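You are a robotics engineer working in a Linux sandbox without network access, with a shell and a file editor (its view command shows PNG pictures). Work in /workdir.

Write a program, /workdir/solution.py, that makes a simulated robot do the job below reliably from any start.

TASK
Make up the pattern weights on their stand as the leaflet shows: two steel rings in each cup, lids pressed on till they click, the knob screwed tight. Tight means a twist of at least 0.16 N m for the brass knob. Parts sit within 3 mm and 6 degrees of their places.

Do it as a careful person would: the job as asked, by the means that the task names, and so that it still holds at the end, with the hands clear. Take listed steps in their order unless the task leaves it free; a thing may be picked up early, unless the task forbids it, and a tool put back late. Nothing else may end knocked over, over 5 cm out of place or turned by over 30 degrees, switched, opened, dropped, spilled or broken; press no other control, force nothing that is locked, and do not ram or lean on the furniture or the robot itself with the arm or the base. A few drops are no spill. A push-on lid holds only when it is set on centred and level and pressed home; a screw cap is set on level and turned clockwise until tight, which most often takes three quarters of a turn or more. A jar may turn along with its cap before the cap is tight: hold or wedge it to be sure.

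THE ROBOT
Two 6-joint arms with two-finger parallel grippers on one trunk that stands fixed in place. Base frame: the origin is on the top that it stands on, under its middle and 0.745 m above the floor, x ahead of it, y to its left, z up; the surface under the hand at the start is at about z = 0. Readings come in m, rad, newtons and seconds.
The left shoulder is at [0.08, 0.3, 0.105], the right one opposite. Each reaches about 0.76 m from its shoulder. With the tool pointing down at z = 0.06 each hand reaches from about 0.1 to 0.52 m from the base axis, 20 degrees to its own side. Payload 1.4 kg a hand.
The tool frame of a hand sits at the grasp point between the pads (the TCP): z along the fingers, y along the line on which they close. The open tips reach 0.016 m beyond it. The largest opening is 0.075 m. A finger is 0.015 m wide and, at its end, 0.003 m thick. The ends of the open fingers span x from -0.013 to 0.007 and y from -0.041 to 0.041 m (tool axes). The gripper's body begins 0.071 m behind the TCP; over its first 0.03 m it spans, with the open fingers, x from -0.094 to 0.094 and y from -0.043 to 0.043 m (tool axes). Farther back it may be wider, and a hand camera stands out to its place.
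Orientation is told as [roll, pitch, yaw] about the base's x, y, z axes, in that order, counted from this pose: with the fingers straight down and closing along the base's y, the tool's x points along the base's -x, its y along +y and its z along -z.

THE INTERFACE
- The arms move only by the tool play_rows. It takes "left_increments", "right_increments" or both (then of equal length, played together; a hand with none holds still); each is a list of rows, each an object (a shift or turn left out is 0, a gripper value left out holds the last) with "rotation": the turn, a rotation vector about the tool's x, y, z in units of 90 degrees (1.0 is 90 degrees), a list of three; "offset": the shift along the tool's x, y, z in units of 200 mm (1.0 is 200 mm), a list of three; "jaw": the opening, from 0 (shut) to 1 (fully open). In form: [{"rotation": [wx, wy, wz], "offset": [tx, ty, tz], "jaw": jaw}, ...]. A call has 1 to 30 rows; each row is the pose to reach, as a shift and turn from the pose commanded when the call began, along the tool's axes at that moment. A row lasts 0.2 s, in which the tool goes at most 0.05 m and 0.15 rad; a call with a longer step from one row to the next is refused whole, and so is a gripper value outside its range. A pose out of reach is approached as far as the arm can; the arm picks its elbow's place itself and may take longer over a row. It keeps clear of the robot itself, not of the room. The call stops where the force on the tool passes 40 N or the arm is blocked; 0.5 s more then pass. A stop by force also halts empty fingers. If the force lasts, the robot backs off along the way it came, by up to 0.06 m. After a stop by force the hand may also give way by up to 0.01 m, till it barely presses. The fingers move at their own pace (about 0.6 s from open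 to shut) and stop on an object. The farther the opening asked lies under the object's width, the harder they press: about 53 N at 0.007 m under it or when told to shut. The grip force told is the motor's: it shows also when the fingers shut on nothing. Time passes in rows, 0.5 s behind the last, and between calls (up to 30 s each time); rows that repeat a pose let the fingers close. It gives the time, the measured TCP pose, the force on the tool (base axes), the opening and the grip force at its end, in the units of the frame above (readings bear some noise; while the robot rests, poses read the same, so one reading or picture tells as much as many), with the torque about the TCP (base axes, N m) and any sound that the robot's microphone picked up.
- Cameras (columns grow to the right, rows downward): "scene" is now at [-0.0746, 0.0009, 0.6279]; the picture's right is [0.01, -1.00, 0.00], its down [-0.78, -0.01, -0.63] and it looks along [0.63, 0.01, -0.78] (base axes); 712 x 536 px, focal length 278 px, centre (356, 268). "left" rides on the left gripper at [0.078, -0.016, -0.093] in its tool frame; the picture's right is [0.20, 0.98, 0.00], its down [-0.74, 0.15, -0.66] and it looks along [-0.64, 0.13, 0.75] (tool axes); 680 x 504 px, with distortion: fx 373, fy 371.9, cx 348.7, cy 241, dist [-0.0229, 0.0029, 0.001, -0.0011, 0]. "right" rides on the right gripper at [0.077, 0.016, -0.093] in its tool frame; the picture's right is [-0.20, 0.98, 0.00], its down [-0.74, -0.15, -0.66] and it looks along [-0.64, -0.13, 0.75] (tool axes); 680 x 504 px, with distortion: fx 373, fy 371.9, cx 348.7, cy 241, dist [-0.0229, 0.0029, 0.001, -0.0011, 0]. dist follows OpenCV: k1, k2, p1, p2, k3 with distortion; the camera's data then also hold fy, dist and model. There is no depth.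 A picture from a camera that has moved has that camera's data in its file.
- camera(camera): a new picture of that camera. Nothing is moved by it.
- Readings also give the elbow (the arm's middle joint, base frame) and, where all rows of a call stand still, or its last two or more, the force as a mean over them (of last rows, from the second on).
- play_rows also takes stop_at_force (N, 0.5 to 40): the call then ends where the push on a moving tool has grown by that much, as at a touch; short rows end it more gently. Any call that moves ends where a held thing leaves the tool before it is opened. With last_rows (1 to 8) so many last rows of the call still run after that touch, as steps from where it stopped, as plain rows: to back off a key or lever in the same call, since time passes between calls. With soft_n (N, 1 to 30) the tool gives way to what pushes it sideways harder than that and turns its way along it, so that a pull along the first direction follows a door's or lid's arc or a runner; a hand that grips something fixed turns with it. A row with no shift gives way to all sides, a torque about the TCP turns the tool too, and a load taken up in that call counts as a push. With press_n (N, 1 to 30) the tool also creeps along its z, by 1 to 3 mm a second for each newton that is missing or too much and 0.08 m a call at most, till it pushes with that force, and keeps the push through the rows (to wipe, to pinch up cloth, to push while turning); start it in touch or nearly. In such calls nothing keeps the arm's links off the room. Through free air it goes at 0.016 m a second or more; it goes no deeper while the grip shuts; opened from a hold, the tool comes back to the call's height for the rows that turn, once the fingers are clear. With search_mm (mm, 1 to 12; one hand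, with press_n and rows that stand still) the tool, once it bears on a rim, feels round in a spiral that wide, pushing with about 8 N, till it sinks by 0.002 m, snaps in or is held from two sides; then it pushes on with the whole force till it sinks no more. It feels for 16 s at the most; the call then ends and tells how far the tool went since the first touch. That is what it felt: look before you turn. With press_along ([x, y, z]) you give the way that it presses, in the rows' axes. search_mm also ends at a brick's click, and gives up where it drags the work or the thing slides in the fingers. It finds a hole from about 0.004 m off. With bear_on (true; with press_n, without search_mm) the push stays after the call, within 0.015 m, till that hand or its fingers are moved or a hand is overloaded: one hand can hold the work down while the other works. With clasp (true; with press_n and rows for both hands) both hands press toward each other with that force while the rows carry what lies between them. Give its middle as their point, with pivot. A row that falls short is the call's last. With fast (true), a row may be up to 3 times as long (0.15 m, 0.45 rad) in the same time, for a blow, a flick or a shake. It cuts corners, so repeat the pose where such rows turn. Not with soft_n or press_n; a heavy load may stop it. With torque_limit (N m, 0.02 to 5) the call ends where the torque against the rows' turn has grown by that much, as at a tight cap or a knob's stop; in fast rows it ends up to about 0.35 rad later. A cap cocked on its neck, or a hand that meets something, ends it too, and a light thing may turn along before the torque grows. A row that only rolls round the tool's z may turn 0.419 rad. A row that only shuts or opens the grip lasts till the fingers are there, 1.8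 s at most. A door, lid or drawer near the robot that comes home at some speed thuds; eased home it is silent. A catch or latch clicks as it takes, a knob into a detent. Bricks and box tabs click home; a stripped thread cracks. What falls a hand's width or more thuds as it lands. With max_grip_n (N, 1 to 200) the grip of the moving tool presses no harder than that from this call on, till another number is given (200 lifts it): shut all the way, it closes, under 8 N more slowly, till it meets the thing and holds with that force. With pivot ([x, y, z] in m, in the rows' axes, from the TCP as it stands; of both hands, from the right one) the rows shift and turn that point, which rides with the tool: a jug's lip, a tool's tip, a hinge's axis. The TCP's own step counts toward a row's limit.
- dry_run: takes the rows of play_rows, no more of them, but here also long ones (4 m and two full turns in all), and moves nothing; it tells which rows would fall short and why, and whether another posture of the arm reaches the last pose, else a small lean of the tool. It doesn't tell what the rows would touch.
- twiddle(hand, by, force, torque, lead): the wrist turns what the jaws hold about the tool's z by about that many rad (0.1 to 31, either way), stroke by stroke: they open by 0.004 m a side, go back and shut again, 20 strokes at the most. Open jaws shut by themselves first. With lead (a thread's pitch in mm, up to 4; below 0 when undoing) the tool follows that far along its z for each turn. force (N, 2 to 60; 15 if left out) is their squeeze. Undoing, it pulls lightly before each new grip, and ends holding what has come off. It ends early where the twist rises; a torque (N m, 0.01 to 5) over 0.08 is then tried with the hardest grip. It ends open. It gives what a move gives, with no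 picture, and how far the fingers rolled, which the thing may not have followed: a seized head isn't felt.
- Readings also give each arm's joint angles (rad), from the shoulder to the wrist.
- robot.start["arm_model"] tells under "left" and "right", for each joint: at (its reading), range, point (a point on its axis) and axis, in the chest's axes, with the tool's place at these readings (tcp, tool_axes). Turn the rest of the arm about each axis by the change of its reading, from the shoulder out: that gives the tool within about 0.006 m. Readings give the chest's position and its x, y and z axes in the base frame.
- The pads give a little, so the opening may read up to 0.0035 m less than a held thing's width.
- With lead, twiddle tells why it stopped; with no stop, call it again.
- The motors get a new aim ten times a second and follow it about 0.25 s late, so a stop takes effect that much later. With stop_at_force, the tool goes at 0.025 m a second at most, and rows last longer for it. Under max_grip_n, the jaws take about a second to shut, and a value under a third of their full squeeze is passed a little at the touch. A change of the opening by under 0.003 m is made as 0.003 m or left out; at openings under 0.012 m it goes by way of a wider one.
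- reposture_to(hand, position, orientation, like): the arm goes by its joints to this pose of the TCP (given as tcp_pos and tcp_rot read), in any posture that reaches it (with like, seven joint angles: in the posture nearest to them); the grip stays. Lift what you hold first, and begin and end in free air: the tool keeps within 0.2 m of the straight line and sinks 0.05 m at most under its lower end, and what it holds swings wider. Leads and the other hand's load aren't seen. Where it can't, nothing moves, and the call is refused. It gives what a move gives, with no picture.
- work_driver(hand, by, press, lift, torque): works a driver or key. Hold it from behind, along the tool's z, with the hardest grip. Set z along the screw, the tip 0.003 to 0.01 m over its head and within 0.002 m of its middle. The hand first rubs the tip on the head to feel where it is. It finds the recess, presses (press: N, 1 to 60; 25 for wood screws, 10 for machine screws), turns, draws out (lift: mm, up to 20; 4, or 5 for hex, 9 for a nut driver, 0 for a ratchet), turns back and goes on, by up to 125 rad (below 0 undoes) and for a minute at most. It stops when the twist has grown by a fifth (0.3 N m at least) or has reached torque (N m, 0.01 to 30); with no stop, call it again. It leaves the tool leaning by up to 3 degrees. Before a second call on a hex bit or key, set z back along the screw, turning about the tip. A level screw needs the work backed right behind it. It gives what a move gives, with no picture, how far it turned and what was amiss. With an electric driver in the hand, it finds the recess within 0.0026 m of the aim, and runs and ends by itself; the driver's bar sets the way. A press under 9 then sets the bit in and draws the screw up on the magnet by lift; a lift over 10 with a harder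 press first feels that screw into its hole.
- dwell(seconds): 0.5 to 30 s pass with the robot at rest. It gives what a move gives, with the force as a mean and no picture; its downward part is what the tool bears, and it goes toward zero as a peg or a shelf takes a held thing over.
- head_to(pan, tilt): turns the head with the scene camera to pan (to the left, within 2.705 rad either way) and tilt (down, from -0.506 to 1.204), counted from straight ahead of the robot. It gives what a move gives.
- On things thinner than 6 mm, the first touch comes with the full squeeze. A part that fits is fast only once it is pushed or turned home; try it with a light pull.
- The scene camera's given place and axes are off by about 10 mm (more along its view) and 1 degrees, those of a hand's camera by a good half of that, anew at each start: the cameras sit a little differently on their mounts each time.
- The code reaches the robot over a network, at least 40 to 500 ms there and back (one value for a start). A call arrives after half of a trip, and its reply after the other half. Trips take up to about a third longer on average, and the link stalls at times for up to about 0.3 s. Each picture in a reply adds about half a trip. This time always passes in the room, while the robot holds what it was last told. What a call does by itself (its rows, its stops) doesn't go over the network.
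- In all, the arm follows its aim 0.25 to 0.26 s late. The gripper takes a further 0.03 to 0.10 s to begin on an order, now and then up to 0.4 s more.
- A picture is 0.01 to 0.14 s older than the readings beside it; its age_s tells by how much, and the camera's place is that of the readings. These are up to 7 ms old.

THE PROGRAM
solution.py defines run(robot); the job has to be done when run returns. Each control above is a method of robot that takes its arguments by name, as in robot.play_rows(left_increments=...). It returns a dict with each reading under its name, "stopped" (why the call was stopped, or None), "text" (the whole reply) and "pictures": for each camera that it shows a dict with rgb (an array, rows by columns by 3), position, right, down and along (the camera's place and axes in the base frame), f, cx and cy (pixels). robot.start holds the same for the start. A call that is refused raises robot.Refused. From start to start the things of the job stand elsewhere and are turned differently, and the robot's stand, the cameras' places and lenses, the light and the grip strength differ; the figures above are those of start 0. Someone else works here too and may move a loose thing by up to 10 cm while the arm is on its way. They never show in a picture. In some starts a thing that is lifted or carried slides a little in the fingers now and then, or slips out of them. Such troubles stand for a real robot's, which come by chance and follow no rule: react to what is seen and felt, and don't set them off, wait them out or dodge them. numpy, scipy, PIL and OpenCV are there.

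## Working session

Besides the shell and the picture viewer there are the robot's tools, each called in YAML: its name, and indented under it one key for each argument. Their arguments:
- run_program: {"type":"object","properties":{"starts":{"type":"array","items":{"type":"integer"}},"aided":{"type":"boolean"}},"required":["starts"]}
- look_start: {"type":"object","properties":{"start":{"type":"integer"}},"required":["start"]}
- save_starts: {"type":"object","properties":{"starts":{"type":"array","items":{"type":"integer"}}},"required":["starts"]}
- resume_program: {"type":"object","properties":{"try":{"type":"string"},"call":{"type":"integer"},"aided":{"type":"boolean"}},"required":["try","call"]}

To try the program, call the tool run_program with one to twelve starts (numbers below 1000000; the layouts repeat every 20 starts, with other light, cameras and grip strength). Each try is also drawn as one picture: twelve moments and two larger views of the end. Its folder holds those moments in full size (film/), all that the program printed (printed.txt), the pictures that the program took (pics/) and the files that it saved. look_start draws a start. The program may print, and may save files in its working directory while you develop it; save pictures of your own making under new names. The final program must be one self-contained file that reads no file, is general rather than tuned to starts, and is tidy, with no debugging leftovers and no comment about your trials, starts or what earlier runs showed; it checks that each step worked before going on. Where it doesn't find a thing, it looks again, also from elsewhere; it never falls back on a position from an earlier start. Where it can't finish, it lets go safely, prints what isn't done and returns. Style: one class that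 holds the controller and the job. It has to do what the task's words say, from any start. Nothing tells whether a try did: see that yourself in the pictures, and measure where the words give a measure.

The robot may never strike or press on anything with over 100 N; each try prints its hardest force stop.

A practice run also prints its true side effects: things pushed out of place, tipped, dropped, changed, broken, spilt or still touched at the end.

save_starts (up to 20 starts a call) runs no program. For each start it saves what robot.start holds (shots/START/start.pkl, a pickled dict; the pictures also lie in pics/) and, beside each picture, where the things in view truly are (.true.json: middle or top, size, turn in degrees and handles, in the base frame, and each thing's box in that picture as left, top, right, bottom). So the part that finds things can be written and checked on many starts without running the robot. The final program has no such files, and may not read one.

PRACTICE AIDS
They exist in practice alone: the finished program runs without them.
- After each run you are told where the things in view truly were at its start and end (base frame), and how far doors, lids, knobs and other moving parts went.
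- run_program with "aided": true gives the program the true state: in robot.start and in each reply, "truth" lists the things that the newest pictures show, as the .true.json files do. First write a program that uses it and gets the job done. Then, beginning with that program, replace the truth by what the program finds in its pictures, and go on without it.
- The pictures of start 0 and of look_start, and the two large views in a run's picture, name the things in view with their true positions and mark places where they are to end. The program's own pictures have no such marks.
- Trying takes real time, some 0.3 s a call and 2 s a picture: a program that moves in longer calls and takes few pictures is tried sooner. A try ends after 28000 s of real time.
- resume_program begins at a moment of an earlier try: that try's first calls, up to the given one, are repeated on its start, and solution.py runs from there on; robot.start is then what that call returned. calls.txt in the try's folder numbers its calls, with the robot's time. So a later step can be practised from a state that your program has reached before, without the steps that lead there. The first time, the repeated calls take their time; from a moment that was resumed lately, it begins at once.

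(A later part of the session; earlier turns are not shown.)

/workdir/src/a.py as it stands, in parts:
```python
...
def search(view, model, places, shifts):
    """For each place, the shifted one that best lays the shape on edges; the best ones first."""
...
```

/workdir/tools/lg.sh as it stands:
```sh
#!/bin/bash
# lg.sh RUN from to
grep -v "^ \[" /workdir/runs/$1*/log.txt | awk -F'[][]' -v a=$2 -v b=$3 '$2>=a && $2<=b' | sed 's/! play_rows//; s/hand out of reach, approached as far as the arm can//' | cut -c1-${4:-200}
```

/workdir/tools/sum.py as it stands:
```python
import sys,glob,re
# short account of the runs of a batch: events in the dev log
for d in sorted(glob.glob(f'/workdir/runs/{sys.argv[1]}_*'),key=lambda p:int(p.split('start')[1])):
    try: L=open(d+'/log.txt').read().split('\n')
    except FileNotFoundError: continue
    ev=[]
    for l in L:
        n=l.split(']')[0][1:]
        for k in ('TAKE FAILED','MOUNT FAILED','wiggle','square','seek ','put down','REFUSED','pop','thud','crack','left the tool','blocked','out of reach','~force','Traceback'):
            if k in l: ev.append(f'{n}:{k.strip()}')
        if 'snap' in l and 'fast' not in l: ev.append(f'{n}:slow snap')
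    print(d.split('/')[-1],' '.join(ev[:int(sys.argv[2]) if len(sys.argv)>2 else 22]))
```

run_program:
  starts: [23,26,34,29,31,22,37,33,20,36]
  aided: true

```text
start 23: the program ran to its end; ended at 1865 s after 697 calls; force stops 0; side effects: none; picture: runs/068_start23/film.png
truly, at the start (base frame, m): weight stand middle [0.288, -0.018, 0.083], turned -95.0 degrees; weight cup middle [0.26, 0.169, 0.018], turned -91.0 degrees; steel ring middle [0.263, -0.229, 0.009], turned -86.0 degrees; steel ring middle [0.357, -0.222, 0.009], turned -86.0 degrees; weight cup middle [0.264, 0.353, 0.018], turned -91.0 degrees; steel ring middle [0.268, -0.301, 0.009], turned -86.0 degrees; steel ring middle [0.363, -0.293, 0.009], turned -86.0 degrees; weight cup middle [0.262, 0.261, 0.018], turned -91.0 degrees; steel ring middle [0.274, -0.372, 0.009], turned -86.0 degrees; steel ring middle [0.368, -0.365, 0.009], turned -86.0 degrees; ring pincushion middle [0.374, -0.434, 0.018], turned -86.0 degrees; weight lid middle [0.362, 0.258, 0.012], turned -91.0 degrees; weight lid middle [0.36, 0.166, 0.012], turned -91.0 degrees; weight lid middle [0.364, 0.35, 0.012], turned -91.0 degrees; ring tray middle [0.32, -0.33, 0.007], turned -86.0 degrees; cup tray middle [0.312, 0.26, 0.007], turned -91.0 degrees
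truly, at the end (base frame, m): weight stand middle [0.235, -0.035, 0.083], turned -79.0 degrees; weight cup middle [0.235, -0.035, 0.037], turned -139.0 degrees; weight cup middle [0.235, -0.035, 0.072], turned 162.0 degrees; weight cup middle [0.235, -0.035, 0.106], turned -79.0 degrees; ring pincushion middle [0.235, -0.036, 0.14], turned -6.0 degrees; weight lid middle [0.235, -0.035, 0.052], turned -139.0 degrees; weight lid middle [0.235, -0.035, 0.086], turned -139.0 degrees; weight lid middle [0.235, -0.035, 0.121], turned -138.0 degrees; brass knob middle [0.235, -0.035, 0.165], turned 4.0 degrees; ring tray middle [0.321, -0.33, 0.007], turned -86.0 degrees; cup tray middle [0.312, 0.26, 0.007], turned -91.0 degrees

start 26: the program ran to its end; ended at 1824 s after 653 calls; force stops 0; side effects: none; picture: runs/068_start26/film.png
truly, at the start (base frame, m): weight stand middle [0.248, -0.024, 0.083], turned -94.0 degrees; weight cup middle [0.198, 0.165, 0.018], turned -94.0 degrees; steel ring middle [0.234, -0.193, 0.009], turned -99.0 degrees; steel ring middle [0.328, -0.209, 0.009], turned -99.0 degrees; weight cup middle [0.212, 0.349, 0.018], turned -94.0 degrees; steel ring middle [0.223, -0.264, 0.009], turned -99.0 degrees; steel ring middle [0.317, -0.28, 0.009], turned -99.0 degrees; weight cup middle [0.205, 0.257, 0.018], turned -94.0 degrees; steel ring middle [0.211, -0.335, 0.009], turned -99.0 degrees; steel ring middle [0.305, -0.351, 0.009], turned -99.0 degrees; ring pincushion middle [0.294, -0.419, 0.018], turned -99.0 degrees; weight lid middle [0.305, 0.249, 0.012], turned -94.0 degrees; weight lid middle [0.298, 0.158, 0.012], turned -94.0 degrees; weight lid middle [0.312, 0.341, 0.012], turned -94.0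 degrees; ring tray middle [0.267, -0.305, 0.007], turned -99.0 degrees; cup tray middle [0.255, 0.253, 0.007], turned -94.0 degrees
truly, at the end (base frame, m): weight stand middle [0.155, -0.046, 0.083], turned -97.0 degrees; weight cup middle [0.155, -0.046, 0.037], turned -156.0 degrees; weight cup middle [0.155, -0.047, 0.072], turned -96.0 degrees; weight cup middle [0.155, -0.047, 0.106], turned 144.0 degrees; ring pincushion middle [0.154, -0.047, 0.14], turned -6.0 degrees; weight lid middle [0.155, -0.046, 0.052], turned -157.0 degrees; weight lid middle [0.155, -0.047, 0.086], turned -156.0 degrees; weight lid middle [0.155, -0.047, 0.121], turned -156.0 degrees; brass knob middle [0.155, -0.046, 0.165], turned 50.0 degrees; ring tray middle [0.265, -0.308, 0.007], turned -98.0 degrees; cup tray middle [0.255, 0.253, 0.007], turned -94.0 degrees

start 34: the program ran to its end; ended at 1832 s after 660 calls; force stops 0; side effects: none; picture: runs/068_start34/film.png
truly, at the start (base frame, m): weight stand middle [0.328, -0.024, 0.083], turned -74.0 degrees; weight cup middle [0.258, 0.169, 0.018], turned -93.0 degrees; steel ring middle [0.274, -0.22, 0.009], turned -94.0 degrees; steel ring middle [0.369, -0.226, 0.009], turned -94.0 degrees; weight cup middle [0.266, 0.353, 0.018], turned -93.0 degrees; steel ring middle [0.27, -0.292, 0.009], turned -94.0 degrees; steel ring middle [0.365, -0.298, 0.009], turned -94.0 degrees; weight cup middle [0.262, 0.261, 0.018], turned -93.0 degrees; steel ring middle [0.265, -0.364, 0.009], turned -94.0 degrees; steel ring middle [0.36, -0.37, 0.009], turned -94.0 degrees; ring pincushion middle [0.356, -0.438, 0.018], turned -94.0 degrees; weight lid middle [0.362, 0.256, 0.012], turned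 -93.0 degrees; weight lid middle [0.358, 0.164, 0.012], turned -93.0 degrees; weight lid middle [0.366, 0.348, 0.012], turned -93.0 degrees; ring tray middle [0.318, -0.328, 0.007], turned -94.0 degrees; cup tray middle [0.312, 0.258, 0.007], turned -93.0 degrees
truly, at the end (base frame, m): weight stand middle [0.279, -0.048, 0.083], turned -75.0 degrees; weight cup middle [0.279, -0.048, 0.037], turned -134.0 degrees; weight cup middle [0.279, -0.048, 0.072], turned 165.0 degrees; weight cup middle [0.278, -0.048, 0.106], turned -75.0 degrees; ring pincushion middle [0.279, -0.049, 0.14], turned -20.0 degrees; weight lid middle [0.279, -0.048, 0.052], turned -134.0 degrees; weight lid middle [0.279, -0.048, 0.086], turned -135.0 degrees; weight lid middle [0.278, -0.048, 0.121], turned -135.0 degrees; brass knob middle [0.279, -0.048, 0.165], turned 9.0 degrees; ring tray middle [0.318, -0.328, 0.007], turned -94.0 degrees; cup tray middle [0.312, 0.258, 0.007], turned -93.0 degrees

start 29: the program ran to its end; ended at 1767 s after 671 calls; force stops 0; side effects: none; picture: runs/068_start29/film.png
truly, at the start (base frame, m): weight stand middle [0.34, -0.034, 0.083], turned -97.0 degrees; weight cup middle [0.272, 0.156, 0.018], turned -75.0 degrees; steel ring middle [0.264, -0.208, 0.009], turned -102.0 degrees; steel ring middle [0.357, -0.228, 0.009], turned -102.0 degrees; weight cup middle [0.224, 0.334, 0.018], turned -75.0 degrees; steel ring middle [0.25, -0.279, 0.009], turned -102.0 degrees; steel ring middle [0.343, -0.298, 0.009], turned -102.0 degrees; weight cup middle [0.248, 0.245, 0.018], turned -75.0 degrees; steel ring middle [0.235, -0.349, 0.009], turned -102.0 degrees; steel ring middle [0.328, -0.369, 0.009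], turned -102.0 degrees; ring pincushion middle [0.314, -0.436, 0.018], turned -102.0 degrees; weight lid middle [0.345, 0.271, 0.012], turned -75.0 degrees; weight lid middle [0.369, 0.182, 0.012], turned -75.0 degrees; weight lid middle [0.321, 0.36, 0.012], turned -75.0 degrees; cup tray middle [0.296, 0.258, 0.007], turned -75.0 degrees; ring tray middle [0.292, -0.321, 0.007], turned -102.0 degrees
truly, at the end (base frame, m): weight stand middle [0.267, -0.041, 0.083], turned -92.0 degrees; weight cup middle [0.266, -0.041, 0.037], turned -152.0 degrees; weight cup middle [0.267, -0.041, 0.072], turned 148.0 degrees; weight cup middle [0.267, -0.041, 0.106], turned -153.0 degrees; ring pincushion middle [0.266, -0.041, 0.14], turned -23.0 degrees; weight lid middle [0.266, -0.041, 0.052], turned -152.0 degrees; weight lid middle [0.267, -0.041, 0.086], turned -153.0 degrees; weight lid middle [0.267, -0.041, 0.121], turned -153.0 degrees; brass knob middle [0.267, -0.041, 0.165], turned 14.0 degrees; ring tray middle [0.293, -0.321, 0.007], turned -102.0 degrees; cup tray middle [0.296, 0.258, 0.007], turned -75.0 degrees

start 31: the program ran to its end; ended at 1704 s after 644 calls; force stops 0; side effects: none; picture: runs/068_start31/film.png
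truly, at the start (base frame, m): weight stand middle [0.351, -0.041, 0.083], turned -90.0 degrees; weight cup middle [0.309, 0.153, 0.018], turned -78.0 degrees; steel ring middle [0.29, -0.207, 0.009], turned -87.0 degrees; steel ring middle [0.385, -0.202, 0.009], turned -87.0 degrees; weight cup middle [0.272, 0.333, 0.018], turned -78.0 degrees; steel ring middle [0.293, -0.278, 0.009], turned -87.0 degrees; steel ring middle [0.388, -0.274, 0.009], turned -87.0 degrees; weight cup middle [0.29, 0.243, 0.018], turned -78.0 degrees; steel ring middle [0.297, -0.35, 0.009], turned -87.0 degrees; steel ring middle [0.392, -0.346, 0.009], turned -87.0 degrees; ring pincushion middle [0.395, -0.415, 0.018], turned -87.0 degrees; weight lid middle [0.388, 0.264, 0.012], turned -78.0 degrees; weight lid middle [0.407, 0.173, 0.012], turned -78.0 degrees; weight lid middle [0.369, 0.354, 0.012], turned -78.0 degrees; brass knob middle [0.3, -0.419, 0.015], turned -87.0 degrees; ring tray middle [0.345, -0.309, 0.007], turned -87.0 degrees
truly, at the end (base frame, m): weight stand middle [0.288, -0.039, 0.083], turned -72.0 degrees; weight cup middle [0.288, -0.04, 0.037], turned -71.0 degrees; weight cup middle [0.288, -0.039, 0.072], turned -71.0 degrees; weight cup middle [0.288, -0.039, 0.106], turned -129.0 degrees; ring pincushion middle [0.288, -0.04, 0.14], turned -20.0 degrees; weight lid middle [0.288, -0.04, 0.052], turned -131.0 degrees; weight lid middle [0.288, -0.039, 0.086], turned -132.0 degrees; weight lid middle [0.288, -0.039, 0.121], turned -129.0 degrees; brass knob middle [0.288, -0.039, 0.165], turned -12.0 degrees; ring tray middle [0.345, -0.309, 0.007], turned -87.0 degrees; cup tray middle [0.339, 0.253, 0.007], turned -78.0 degrees

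start 22: the program ran to its end; ended at 2184 s after 780 calls; force stops 0; side effects: none; picture: runs/068_start22/film.png
truly, at the start (base frame, m): weight stand middle [0.324, 0.078, 0.083], turned -85.0 degrees; weight cup middle [0.236, 0.266, 0.018], turned -91.0 degrees; steel ring middle [0.295, -0.104, 0.009], turned -103.0 degrees; steel ring middle [0.388, -0.125, 0.009], turned -103.0 degrees; steel ring middle [0.279, -0.174, 0.009], turned -103.0 degrees; steel ring middle [0.372, -0.195, 0.009], turned -103.0 degrees; weight cup middle [0.238, 0.358, 0.018], turned -91.0 degrees; steel ring middle [0.263, -0.244, 0.009], turned -103.0 degrees; steel ring middle [0.356, -0.265, 0.009], turned -103.0 degrees; ring pincushion middle [0.34, -0.333, 0.018], turned -103.0 degrees; weight lid middle [0.338, 0.356, 0.012], turned -91.0 degrees; weight lid middle [0.336, 0.264, 0.012], turned -91.0 degrees; weight lid middle [0.34, 0.448, 0.012], turned -91.0 degrees; brass knob middle [0.248, -0.312, 0.015], turned -103.0 degrees; ring tray middle [0.32, -0.217, 0.007], turned -103.0 degrees; cup tray middle [0.288, 0.357, 0.007], turned -91.0 degrees
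truly, at the end (base frame, m): weight stand middle [0.218, 0.1, 0.083], turned -68.0 degrees; weight cup middle [0.218, 0.1, 0.037], turned 172.0 degrees; weight cup middle [0.219, 0.1, 0.072], turned 172.0 degrees; weight cup middle [0.218, 0.101, 0.106], turned 171.0 degrees; ring pincushion middle [0.219, 0.1, 0.14], turned -27.0 degrees; weight lid middle [0.218, 0.1, 0.052], turned 172.0 degrees; weight lid middle [0.219, 0.1, 0.086], turned -128.0 degrees; weight lid middle [0.218, 0.101, 0.121], turned 172.0 degrees; brass knob middle [0.218, 0.1, 0.165], turned 14.0 degrees; cup tray middle [0.288, 0.358, 0.007], turned -91.0 degrees; ring tray middle [0.321, -0.218, 0.007], turned -103.0 degrees

start 37: the program ran to its end; ended at 2061 s after 682 calls; force stops 0; side effects: none; picture: runs/068_start37/film.png
truly, at the start (base frame, m): weight stand middle [0.338, 0.038, 0.083], turned -100.0 degrees; weight cup middle [0.267, 0.246, 0.018], turned -81.0 degrees; steel ring middle [0.271, -0.152, 0.009], turned -97.0 degrees; steel ring middle [0.366, -0.164, 0.009], turned -97.0 degrees; steel ring middle [0.263, -0.224, 0.009], turned -97.0 degrees; steel ring middle [0.357, -0.235, 0.009], turned -97.0 degrees; weight cup middle [0.252, 0.337, 0.018], turned -81.0 degrees; steel ring middle [0.254, -0.295, 0.009], turned -97.0 degrees; steel ring middle [0.348, -0.307, 0.009], turned -97.0 degrees; ring pincushion middle [0.34, -0.375, 0.018], turned -97.0 degrees; weight lid middle [0.35, 0.353, 0.012], turned -81.0 degrees; weight lid middle [0.366, 0.262, 0.012], turned -81.0 degrees; weight lid middle [0.335, 0.444, 0.012], turned -81.0 degrees; brass knob middle [0.246, -0.364, 0.015], turned -97.0 degrees; cup tray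 middle [0.301, 0.345, 0.007], turned -81.0 degrees; ring tray middle [0.308, -0.263, 0.007], turned -97.0 degrees
truly, at the end (base frame, m): weight stand middle [0.258, 0.048, 0.083], turned -75.0 degrees; weight cup middle [0.258, 0.048, 0.037], turned 164.0 degrees; weight cup middle [0.257, 0.048, 0.072], turned 165.0 degrees; weight cup middle [0.258, 0.048, 0.106], turned 165.0 degrees; ring pincushion middle [0.258, 0.049, 0.14], turned -18.0 degrees; weight lid middle [0.258, 0.048, 0.052], turned -137.0 degrees; weight lid middle [0.257, 0.048, 0.086], turned -136.0 degrees; weight lid middle [0.258, 0.048, 0.121], turned -135.0 degrees; brass knob middle [0.258, 0.048, 0.165], turned 22.0 degrees; cup tray middle [0.301, 0.345, 0.007], turned -81.0 degrees; ring tray middle [0.308, -0.263, 0.007], turned -97.0 degrees

start 33: the program ran to its end; ended at 1766 s after 670 calls; force stops 0; side effects: none; picture: runs/068_start33/film.png
truly, at the start (base frame, m): weight stand middle [0.341, 0.146, 0.083], turned -94.0 degrees; weight cup middle [0.302, 0.33, 0.018], turned -93.0 degrees; steel ring middle [0.32, -0.053, 0.009], turned -101.0 degrees; steel ring middle [0.414, -0.071, 0.009], turned -101.0 degrees; steel ring middle [0.307, -0.124, 0.009], turned -101.0 degrees; steel ring middle [0.4, -0.142, 0.009], turned -101.0 degrees; weight cup middle [0.307, 0.422, 0.018], turned -93.0 degrees; steel ring middle [0.293, -0.195, 0.009], turned -101.0 degrees; steel ring middle [0.387, -0.212, 0.009], turned -101.0 degrees; ring pincushion middle [0.374, -0.28, 0.018], turned -101.0 degrees; weight lid middle [0.407, 0.417, 0.012], turned -93.0 degrees; weight lid middle [0.402, 0.325, 0.012], turned -93.0 degrees; weight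 lid middle [0.411, 0.509, 0.012], turned -93.0 degrees; brass knob middle [0.281, -0.262, 0.015], turned -101.0 degrees; cup tray middle [0.357, 0.419, 0.007], turned -93.0 degrees; ring tray middle [0.35, -0.166, 0.007], turned -101.0 degrees
truly, at the end (base frame, m): weight stand middle [0.272, 0.147, 0.083], turned -99.0 degrees; weight cup middle [0.272, 0.147, 0.037], turned -160.0 degrees; weight cup middle [0.272, 0.147, 0.072], turned -158.0 degrees; weight cup middle [0.272, 0.147, 0.106], turned -160.0 degrees; ring pincushion middle [0.272, 0.147, 0.14], turned -40.0 degrees; weight lid middle [0.272, 0.147, 0.052], turned -160.0 degrees; weight lid middle [0.272, 0.147, 0.086], turned -99.0 degrees; weight lid middle [0.272, 0.147, 0.121], turned -160.0 degrees; brass knob middle [0.272, 0.147, 0.165], turned -14.0 degrees; cup tray middle [0.357, 0.419, 0.007], turned -93.0 degrees; ring tray middle [0.35, -0.165, 0.007], turned -101.0 degrees

start 20: the program ran to its end; ended at 1746 s after 665 calls; force stops 0; side effects: none; picture: runs/068_start20/film.png
truly, at the start (base frame, m): weight stand middle [0.395, 0.078, 0.083], turned -102.0 degrees; weight cup middle [0.3, 0.301, 0.018], turned -101.0 degrees; steel ring middle [0.324, -0.131, 0.009], turned -91.0 degrees; steel ring middle [0.419, -0.133, 0.009], turned -91.0 degrees; weight cup middle [0.333, 0.482, 0.018], turned -101.0 degrees; steel ring middle [0.323, -0.203, 0.009], turned -91.0 degrees; steel ring middle [0.418, -0.205, 0.009], turned -91.0 degrees; weight cup middle [0.316, 0.391, 0.018], turned -101.0 degrees; steel ring middle [0.322, -0.275, 0.009], turned -91.0 degrees; steel ring middle [0.417, -0.277, 0.009], turned -91.0 degrees; ring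 pincushion middle [0.415, -0.346, 0.018], turned -91.0 degrees; weight lid middle [0.415, 0.373, 0.012], turned -101.0 degrees; weight lid middle [0.398, 0.282, 0.012], turned -101.0 degrees; weight lid middle [0.431, 0.463, 0.012], turned -101.0 degrees; brass knob middle [0.32, -0.344, 0.015], turned -91.0 degrees; ring tray middle [0.372, -0.237, 0.007], turned -91.0 degrees
truly, at the end (base frame, m): weight stand middle [0.456, 0.053, 0.083], turned -66.0 degrees; weight cup middle [0.456, 0.054, 0.037], turned 173.0 degrees; weight cup middle [0.456, 0.053, 0.072], turned 173.0 degrees; weight cup middle [0.456, 0.054, 0.106], turned 172.0 degrees; ring pincushion middle [0.456, 0.053, 0.14], turned -46.0 degrees; weight lid middle [0.456, 0.054, 0.052], turned 172.0 degrees; weight lid middle [0.456, 0.053, 0.086], turned -128.0 degrees; weight lid middle [0.456, 0.054, 0.121], turned 172.0 degrees; brass knob middle [0.456, 0.053, 0.165], turned -31.0 degrees; cup tray middle [0.365, 0.382, 0.007], turned -101.0 degrees; ring tray middle [0.372, -0.237, 0.007], turned -91.0 degrees

start 36: the program ran to its end; ended at 1935 s after 705 calls; force stops 0; side effects: none; picture: runs/068_start36/film.png
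truly, at the start (base frame, m): weight stand middle [0.392, -0.048, 0.083], turned -92.0 degrees; weight cup middle [0.277, 0.17, 0.018], turned -107.0 degrees; steel ring middle [0.321, -0.227, 0.009], turned -97.0 degrees; steel ring middle [0.416, -0.239, 0.009], turned -97.0 degrees; weight cup middle [0.331, 0.345, 0.018], turned -107.0 degrees; steel ring middle [0.313, -0.299, 0.009], turned -97.0 degrees; steel ring middle [0.407, -0.31, 0.009], turned -97.0 degrees; weight cup middle [0.304, 0.257, 0.018], turned -107.0 degrees; steel ring middle [0.304, -0.37, 0.009], turned -97.0 degrees; steel ring middle [0.398, -0.382, 0.009], turned -97.0 degrees; ring pincushion middle [0.39, -0.45, 0.018], turned -97.0 degrees; weight lid middle [0.4, 0.228, 0.012], turned -107.0 degrees; weight lid middle [0.373, 0.14, 0.012], turned -107.0 degrees; weight lid middle [0.427, 0.316, 0.012], turned -107.0 degrees; brass knob middle [0.295, -0.439, 0.015], turned -97.0 degrees; cup tray middle [0.352, 0.243, 0.007], turned -107.0 degrees
truly, at the end (base frame, m): weight stand middle [0.452, -0.069, 0.083], turned -61.0 degrees; weight cup middle [0.452, -0.07, 0.037], turned -121.0 degrees; weight cup middle [0.451, -0.07, 0.072], turned -121.0 degrees; weight cup middle [0.452, -0.069, 0.106], turned 180.0 degrees; ring pincushion middle [0.451, -0.069, 0.14], turned -42.0 degrees; weight lid middle [0.452, -0.07, 0.052], turned 179.0 degrees; weight lid middle [0.451, -0.07, 0.086], turned -121.0 degrees; weight lid middle [0.452, -0.069, 0.121], turned -121.0 degrees; brass knob middle [0.452, -0.069, 0.165], turned -41.0 degrees; ring tray middle [0.358, -0.338, 0.007], turned -97.0 degrees; cup tray middle [0.352, 0.243, 0.007], turned -107.0 degrees
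```

```bash
cd /workdir; python3 tools/sum.py 068 40 | cut -c1-420; grep -E "leant|would meet|blocked" runs/068_*/log.txt | cut -c6-260; cat > tools/views.py <<'E'
import sys,glob,re,numpy as np
for d in sorted(glob.glob(f'/workdir/runs/{sys.argv[1]}_*'),key=lambda p:int(p.split('start')[1])):
    L=[l for l in open(d+'/log.txt') if '  view ' in l];own,side={'left':[],'right':[]},{'left':[],'right':[]}
    for a,b in zip(L[::2],L[1::2]):
        for l,D in ((a,own),(b,side)):
            m=re.search(r'view (\w+) q ([\d.]+)/(\d+) ([\d.]+)/(\d+)',l);D[m[1]].append(float(m[2])>.6 and float(m[4])>.6)
    print(d.split('/')[-1],'own',{k:'%d/%d'%(sum(v),len(v)) for k,v in own.items()},'side',{k:'%d/%d'%(sum(v),len(v)) for k,v in side.items()})
E
python3 tools/views.py 068; python3 tools/views.py 066
```

```text
068_start20 52:~force 53:~force 122:wiggle 227:wiggle 267:wiggle
068_start22 135:square 195:TAKE FAILED 198:seek 276:square 295:square 454:square 624:square
068_start23 54:~force 121:wiggle 173:left the tool 173:TAKE FAILED 177:seek 188:TAKE FAILED 191:seek 453:thud 453:left the tool 453:MOUNT FAILED 456:seek
068_start26 48:~force 117:wiggle 267:left the tool 267:TAKE FAILED 271:seek 503:wiggle
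068_start29 44:~force 116:wiggle 183:MOUNT FAILED 191:MOUNT FAILED 204:MOUNT FAILED 211:put down
068_start31 51:~force 211:MOUNT FAILED 259:wiggle 334:TAKE FAILED 338:seek
068_start33 371:wiggle 417:wiggle 513:wiggle
068_start34 100:TAKE FAILED 103:seek
068_start36 47:~force 48:~force 168:left the tool 168:TAKE FAILED 172:seek 180:TAKE FAILED 183:seek 593:MOUNT FAILED 697:left the tool
068_start37 49:~force 223:wiggle 289:left the tool 289:MOUNT FAILED 292:seek 409:TAKE FAILED 412:seek
068_start20 own {'left': '6/6', 'right': '7/8'} side {'left': '7/8', 'right': '5/6'}
068_start22 own {'left': '8/8', 'right': '11/11'} side {'left': '10/11', 'right': '8/8'}
068_start23 own {'left': '6/6', 'right': '11/12'} side {'left': '12/12', 'right': '6/6'}
068_start26 own {'left': '7/7', 'right': '10/10'} side {'left': '10/10', 'right': '7/7'}
068_start29 own {'left': '10/10', 'right': '16/16'} side {'left': '13/16', 'right': '10/10'}
068_start31 own {'left': '10/10', 'right': '8/8'} side {'left': '4/8', 'right': '8/10'}
068_start33 own {'left': '5/6', 'right': '9/9'} side {'left': '9/9', 'right': '4/6'}
068_start34 own {'left': '11/11', 'right': '11/11'} side {'left': '11/11', 'right': '9/11'}
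068_start36 own {'left': '6/6', 'right': '14/14'} side {'left': '12/14', 'right': '6/6'}
068_start37 own {'left': '8/8', 'right': '8/9'} side {'left': '7/9', 'right': '7/8'}
066_start160 own {'left': '6/6', 'right': '8/8'} side {'left': '8/8', 'right': '6/6'}
066_start161 own {'left': '8/8', 'right': '8/8'} side {'left': '8/8', 'right': '8/8'}
066_start162 own {'left': '7/7', 'right': '8/8'} side {'left': '8/8', 'right': '7/7'}
066_start163 own {'left': '12/12', 'right': '4/4'} side {'left': '4/4', 'right': '3/12'}
066_start164 own {'left': '6/6', 'right': '9/9'} side {'left': '8/9', 'right': '6/6'}
066_start165 own {'left': '6/6', 'right': '8/8'} side {'left': '7/8', 'right': '6/6'}
066_start166 own {'left': '8/8', 'right': '14/14'} side {'left': '14/14', 'right': '8/8'}
066_start167 own {'left': '9/9', 'right': '8/8'} side {'left': '8/8', 'right': '9/9'}
066_start168 own {'left': '5/5', 'right': '9/9'} side {'left': '8/8', 'right': '6/6'}
066_start169 own {'left': '6/6', 'right': '9/9'} side {'left': '9/9', 'right': '6/6'}
```

```bash
cd /workdir; tools/lg.sh 068_start29 168 240 170 | grep -v settle; echo; tools/lg.sh 068_start23 168 205 170| grep -v settle; echo; tools/lg.sh 068_start36 165 196 170| grep -v settle
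```

```text
[170]   grip lag (fwd,left,up) [-1.7 -1.  -1.7] tip z 3.1 [-0.9, 0.3, 0.7]
[179]   view right q 0.64/92 0.83/151 d [ 1.8 -1.2 11.3] stand [-0.3  1.3  1.6] tilt 4.8
[179]   view left q 0.52/31 0.92/173 d [-1.4 -0.9  9.5] stand [ 3.  -1.8  3. ] tilt 4.8
[179]   aim [ 1.2 -1.8 11.6] bias [0.5 0.  1.2] in_hand [ 4.5  0.2 16. ] true [('stand', 267, -40, 83, -92.0, 0)] [('ring', 273, -36, 180, -55.0, 5)]
[183]   lower True lag [3.5 4.  9.9] tip z 165.7 [0.1, 0.5, 3.4]
[183]    MOUNT FAILED 0.8908054449892635 0.042 [('stand', 267, -40, 83, -92.0, 0), ('ring', 267, -41, 32, -54.0, 0), ('cup', 267, -41, 37, -151.0, 0), ('ring', 275, -31, 
[190]   view right q 0.73/92 0.83/131 d [-3.2 -2.9 11. ] stand [0.2 1.  1.8] tilt 1.7
[190]   view left q 0.58/33 0.93/174 d [-1.   0.3 11.7] stand [ 1.8 -1.7  2.2] tilt 1.7
[190]   aim [-0.7 -0.6 10.5] bias [-0.6 -1.7  1.8] in_hand [ 5.   0.2 16.2] true [('stand', 267, -40, 83, -92.0, 0)] [('ring', 270, -37, 180, -54.0, 1)]
[191]   lower True lag [-1.1 -0.7  7.1] tip z 163.7 [-2.8, -1.8, 3.2]
[191]    MOUNT FAILED 0.8908054449892635 0.042 [('stand', 267, -40, 83, -92.0, 0), ('ring', 267, -41, 32, -54.0, 0), ('cup', 267, -41, 37, -151.0, 0), ('ring', 269, -37, 
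[198]   view right q 0.73/93 0.83/103 d [ 0.8  2.9 13.9] stand [0.4 1.6 1.2] tilt 0.4
[198]   view left q 0.62/34 0.95/174 d [ 2.3  4.4 11.6] stand [ 1.5 -1.4  2.6] tilt 0.4
[198]   aim [ 2.2  4.5 12.6] bias [ 0.1 -1.4  1.9] in_hand [ 5.  -0.  16.1] true [('stand', 267, -40, 83, -92.0, 0)] [('ring', 273, -31, 182, -54.0, 2)]
[201]   view right q 0.72/90 0.86/113 d [-1.3 -3.1 13.4] stand [0.3 2.2 0.9] tilt 0.5
[201]   view left q 0.53/32 0.94/175 d [-1.5 -0.8 11.6] stand [ 1.9 -1.9  2.2] tilt 0.6
[201]   aim [ 0.3 -1.6 13.1] bias [-0.5 -0.3  0.7] in_hand [ 5.1 -0.3 16.1] true [('stand', 267, -40, 83, -92.0, 0)] [('ring', 271, -36, 182, -55.0, 1)]
[204]   lower True lag [ 4.   3.7 10.1] tip z 165.9 [0.6, -0.8, 2.7]
[204]    MOUNT FAILED 0.8908054449892635 0.042 [('stand', 267, -40, 83, -92.0, 0), ('ring', 267, -41, 32, -54.0, 0), ('cup', 267, -41, 37, -151.0, 0), ('ring', 274, -30, 
[211]    put down [ 358.1 -230.2    4.8] [3.5 0.4 0.4]
[213]    fetch ring right [ 262.9 -211.6    5. ] 0.7 -4
[217]   hover ring q 0.72 [ 2.6  0.4 -0.1] blend [1.6 0.5 0.6]
[220]   hover ring q 0.68 [ 0.8  0.5 -0.4] blend [ 0.1  0.6 -0.1]
[220]   placed [ 264.9 -210.8    5.4] minus true [ 0.9 -2.8]
[221]   grip lag (fwd,left,up) [-0.2  0.4 -0.4] tip z 5.1 [-0.4, -0.4, 1.3]
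[231]   view right q 0.67/100 0.82/146 d [ 1.3  1.2 10.5] stand [0.2 1.4 1.5] tilt 0.6
[231]   view left q 0.95/22 0.83/224 d [ 1.7  2.  11.4] stand [ 1.9 -1.5  1.5] tilt 0.6
[231]   aim [ 1.9  1.6 10.8] bias [-0.5 -1.4  1.2] in_hand [ 6.4  0.3 16.4] true [('stand', 267, -40, 83, -92.0, 0)] [('ring', 269, -39, 180, -48.0, 1)]
[234]   lower True lag [-0.1  0.  -0.4] tip z 156.7 [0.6, 1.7, 0.0]
[235]   lower True lag [ 0.1  0.4 -1.6] tip z 142.5 [0.9, 1.2, 0.0]
[236]   lower True lag [0.3 1.2 0.8] tip z 81.9 [-0.9, 0.7, -0.6]

[170]   hover ring q 0.76 [ 1.7  1.8 -0.1] blend [0.3 1.4 0.4]
[170]   placed [ 355.6 -222.7    5.9] minus true [-1.4 -0.7]
[171]   grip lag (fwd,left,up) [-0.1 -0.9 -0.7] tip z 5.1 [0.2, -0.2, 1.4]
[173]    {} stopped in row 5 (right hand): the held thing left the tool; the commanded pose is now the measured one []
[173]    TAKE FAILED 0.0
[177]    seek ring [ 355.6 -222.7    5.9] 23 [ 344. -214.   16.] [ 482. -232.   16.] [298. -96.  16.]
[179]  parts ring:0.91 ring:0.94 ring:0.91 ring:0.72
[182]  parts ring:0.88 ring:0.89 ring:0.78 ring:0.98 ring:0.94 pincushion:0.84 knob:0.80
[184]    fetch ring right [ 261.8 -231.3    6.4] 0.76 -9
[188]   hover ring q 0.06 [  6.4 -11.6  -1.4] blend [ 2.7 -9.3  2.1]
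[188]    TAKE FAILED 0.0587
[191]    seek ring [ 261.8 -231.3    6.4] 22 [ 290. -230.   16.] [ 210. -110.   16.] [298. -96.  16.]
[193]  parts ring:0.90 ring:0.89 ring:0.89 ring:0.75 ring:0.82
[195]  parts ring:0.92 ring:0.98 ring:0.83 ring:0.98 knob:0.76
[196]    fetch ring right [ 295.1 -242.7    4.8] 0.7 5
[199]   hover ring q 0.72 [-0.6  0.3  0.6] blend [-0.1  0.3 -0. ]
[203]   hover ring q 0.80 [0.7 0.1 1. ] blend [0.7 0.  0.8]
[203]   placed [ 293.9 -242.4    6.3] minus true [-2.1 -1.4]
[204]   grip lag (fwd,left,up) [-0.3  0.2 -0.4] tip z 5.9 [0.0, 0.1, 2.0]

[166]   grip lag (fwd,left,up) [-0.3  0.2 -0.6] tip z 6.3 [0.6, 0.8, 2.2]
[168]    {} stopped in row 5 (right hand): the held thing left the tool; the commanded pose is now the measured one []
[168]    TAKE FAILED 0.0076
[172]    seek ring [ 301.7 -372.7    6.8] 24 [ 302. -354.   16.] [ 202. -472.   16.] [ 146. -386.   16.]
[174]  parts ring:0.92 ring:0.97 ring:0.84 ring:0.98 knob:0.93
[176]  parts ring:0.85 ring:0.89 ring:0.86 ring:0.94 pincushion:0.94 knob:0.88
[177]    fetch ring right [ 310.7 -301.2    5.8] 0.76 -9
[180]   hover ring q 0.00 [-8.7 -1.5 -1.5] blend [-7.4 -1.6 -1.9]
[180]    TAKE FAILED 0.0592
[183]    seek ring [ 310.7 -301.2    5.8] 23 [ 342. -222.   16.] [ 146. -386.   16.] [ 124. -332.   16.]
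[185]  parts ring:0.91 ring:0.83 ring:0.82 ring:0.87
[187]  parts ring:0.90 ring:0.86 ring:0.96 ring:0.95 pincushion:0.91
[188]    fetch ring right [ 338.4 -237.     5.4] 0.76 13
[191]   hover ring q 0.66 [0.2 0.  0.4] blend [0.3 0.  0.1]
[196]   hover ring q 0.80 [ 0.7 -0.8  0.7] blend [ 0.6 -0.7  0.6]
[196]   placed [ 338.1 -237.4    6.6] minus true [-1.9 -2.4]
```

```bash
cd /workdir; tools/lg.sh 068_start22 112 150 190 | grep -v settle; echo; tools/lg.sh 068_start22 262 320 190| grep -v settle; echo; tools/lg.sh 068_start31 196 222 170| grep -v settle
```

```text
[119]   view left q 0.79/205 0.98/57 d [-5.4  1.8  6. ] stand [ 4.2 -0.2  3.5] tilt 1.8
[119]   view right q 0.97/68 0.91/204 d [-3.1  2.7  5.7] stand [-1.4  0.   0.8] tilt 2.2
[119]   aim [-3.8  1.2  6. ] bias [3.5 1.  3.7] in_hand [17.6 -0.1 26.9] true [('stand', 218, 100, 83, -68.0, 0)] [('cup', 214, 101, 185, 172.0, 2)]
[122]   view left q 0.81/205 0.86/64 d [-1.8  1.6 12.5] stand [ 3.7 -0.9  3. ] tilt 0.5
[122]   view right q 0.90/69 0.90/211 d [ 0.5  1.2 12.3] stand [-1.2  0.2  0.7] tilt 0.9
[122]   aim [ 0.2  0.7 12.1] bias [2.7 0.3 3.6] in_hand [17.7 -0.  26.9] true [('stand', 218, 100, 83, -68.0, 0)] [('cup', 218, 100, 191, 172.0, 0)]
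[123]   lower True lag [-1.1 -0.2  0.1] tip z 175.1 [1.2, -1.4, 0.7]
[124]   lower True lag [-0.4  0.1 -0.5] tip z 161.5 [-0.2, 0.3, 0.6]
[125]   lower True lag [1.  0.2 2.7] tip z 78.5 [-1.7, -0.2, 0.9]
[132]   inspect q 0.85/152 [ 1.2 -0.3  4.1] yaw -0.2 tilt 0.7 [('stand', 218, 100, 83, -68.0, 0)] [('stand', 218, 100, 83, -68.0, 0), ('cup', 219, 101, 37, 172.0, 0)]
[135]    square left 1.0 -98.39789759418203

[264]   lower True lag [-0.  -0.   0.1] tip z 164.3 [-0.6, -0.9, 0.5]
[265]   lower True lag [ 0.1 -0.6  1.6] tip z 152.8 [-0.3, -1.1, 0.6]
[266]   lower True lag [-0.1 -1.1  2.1] tip z 79.9 [-0.5, -1.1, 0.5]
[273]   inspect q 0.74/97 [0.6 0.7 7.6] yaw -2.1 tilt 1.1 [('stand', 218, 100, 83, -68.0, 0)] [('cup', 219, 100, 37, 171.0, 0), ('ring', 219, 100, 40, -65.0, 0), ('lid', 219, 100, 53, 170.0,
[276]    square left 1.0 -98.39789759418203
[278]   ~play left 34 from [-88.5 -27.  169.1 113.  155.5  -2.7] to [   6.4  -27.7  241.1  109.9   59.  -172.5] off [ 2.9 -2.3  0.8 -5.2 -1.5  6.4]
[292]   inspect q 0.80/98 [0.4 0.2 6.1] yaw 0.2 tilt 0.8 [('stand', 218, 100, 83, -68.0, 0)] [('cup', 218, 100, 37, 173.0, 0), ('ring', 218, 100, 40, -65.0, 0), ('lid', 218, 100, 53, 172.0, 
[295]    square left 1.0 -98.56982835686952
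[297]   ~play left 34 from [-88.5 -27.  169.1 113.  155.5  -2.7] to [   6.4  -27.3  240.9  110.2   59.1 -173. ] off [ 4.  -2.5  1.7 -5.4 -1.5  8.5]
[311]   inspect q 0.81/98 [0.5 0.6 6.1] yaw 0.0 tilt 0.9 [('stand', 218, 100, 83, -68.0, 0)] [('cup', 218, 100, 37, 173.0, 0), ('ring', 218, 100, 40, -65.0, 0), ('lid', 218, 100, 53, 172.0, 
[311]   press right 0.92 0.9458242472110463
[318]   touch [ 1.1  0.2 13.2] [0.3, -1.3, -1.4]
[319]    {'fast': True} None ['heard: snap']
[319]   touch [3.4 0.1 6.9] [-0.5, -1.7, -1.5]

[198]   hover white lid q 0.98 [0.8 0.5 1.2] blend [0.9 0.6 0.9]
[198]   placed [387.7 264.7   6.8] minus true [-0.3  0.7]
[199]   grip lag (fwd,left,up) [-1.6 -0.6  0.4] tip z 12.2 [-0.1, 0.1, 1.2]
[207]   view left q 0.80/184 0.83/149 d [-2.9 -2.2  9.4] stand [ 0.8 -0.2  2.4] tilt 0.3
[207]   view right q 0.58/53 0.84/147 d [ 1.2 -3.1  9.2] stand [0.1 1.9 1.3] tilt 0.2
[207]   aim [-3.7 -1.5  9.9] bias [2.5 0.8 2.1] in_hand [ 7.6 -0.7 21. ] true [('stand', 288, -39, 83, -71.0, 0)] [('lid', 288, -43, 179, -130.0, 1)]
[210]   view left q 0.78/186 0.83/144 d [ 0.7  0.4 11.1] stand [ 0.2 -0.2  2.5] tilt 0.2
[210]   view right q 0.56/45 0.85/146 d [ 4.  -3.7 11.6] stand [0.4 3.3 0.8] tilt 0.3
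[210]   aim [ 0.2  0.7 11.3] bias [2.2 0.2 2.3] in_hand [ 7.6 -0.6 20.9] true [('stand', 288, -39, 83, -71.0, 0)] [('lid', 292, -41, 181, -130.0, 1)]
[211]   lower True lag [-1.1  1.2  9.9] tip z 172.6 [-0.2, 0.3, 4.3]
[211]    MOUNT FAILED -0.7047090276196085 0.0549 [('stand', 288, -39, 83, -71.0, 0), ('ring', 289, -39, 32, -55.0, 0), ('cup', 288, -40, 37, -71.0, 0), ('ring', 289, -39,
[220]   view left q 0.83/184 0.83/143 d [-1.5  0.7 12.7] stand [ 0.1 -0.8  2.4] tilt 0.4
[220]   view right q 0.69/59 0.91/171 d [ 1.8 -2.2 10.2] stand [0.2 0.8 2. ] tilt 0.3
[220]   aim [ 1.9 -1.9 10.6] bias [-2.9  2.9  4.9] in_hand [ 7.6 -0.6 21. ] true [('stand', 288, -39, 83, -71.0, 0)] [('lid', 289, -41, 182, -130.0, 1)]
```

```bash
cd /workdir && ls && wc -l src/*.py
```

```text
build.sh
my
pics
runs
shots
solution.py
src
src_bak_1
src_bak_2
src_bak_3
src_bak_4
src_bak_5
src_bak_6
src_bak_7
src_bak_8
start0
tools
final_v1 built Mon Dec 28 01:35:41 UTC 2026
053: final_v1 unaided 100-109: 9/10 (106 failed: stand moved to x=.198, white lid no click)
final_v2 = straddle tolerance + mast; built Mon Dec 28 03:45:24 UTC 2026
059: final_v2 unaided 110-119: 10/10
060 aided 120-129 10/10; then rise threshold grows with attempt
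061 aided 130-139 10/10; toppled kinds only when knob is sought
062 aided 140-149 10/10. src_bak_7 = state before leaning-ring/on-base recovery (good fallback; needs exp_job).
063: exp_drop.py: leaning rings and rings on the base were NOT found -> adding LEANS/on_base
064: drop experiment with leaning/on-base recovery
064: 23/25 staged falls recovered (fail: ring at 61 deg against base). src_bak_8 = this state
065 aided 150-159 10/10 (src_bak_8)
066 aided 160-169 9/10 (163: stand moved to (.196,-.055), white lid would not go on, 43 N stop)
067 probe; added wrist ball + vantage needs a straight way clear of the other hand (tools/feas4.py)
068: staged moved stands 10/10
   581 src/a.py
   495 src/b.py
   716 src/c.py
   106 src/dev.py
    19 src/exp.py
    19 src/exp_drag.py
    29 src/exp_drop.py
     3 src/exp_job.py
    25 src/exp_probe.py
     4 src/z.py
  1997 total
```

```bash
cd /workdir && cp -r src src_bak_9 && cp src/exp_job.py src/exp.py && ./build.sh && cat build.sh && cat src/exp.py && wc -l solution.py
```

```text
#!/bin/bash
# dev build: ./build.sh ; resumed: ./build.sh resume RUN CALL ; final build: ./build.sh final
cd /workdir
if [ "$1" = final ]; then cat src/a.py src/b.py src/c.py src/z.py | grep -v -E '^ *self\.(debug|checkpoint)\(' | cat -s | python3 tools/blank.py > solution.py
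else cat src/a.py src/b.py src/c.py src/dev.py src/exp.py > solution.py; fi
if [ "$1" = resume ]; then echo "RESUME=($3,'$(base64 -w0 runs/$2*/ck_$3.pkl)')" >> solution.py; fi
python3 -c "import ast;ast.parse(open('/workdir/solution.py').read())"
def experiment(j):
    if RESUME and not hasattr(j,'done'): j.done=STEPS[:-1]
    j.do_job()
1901 solution.py
```

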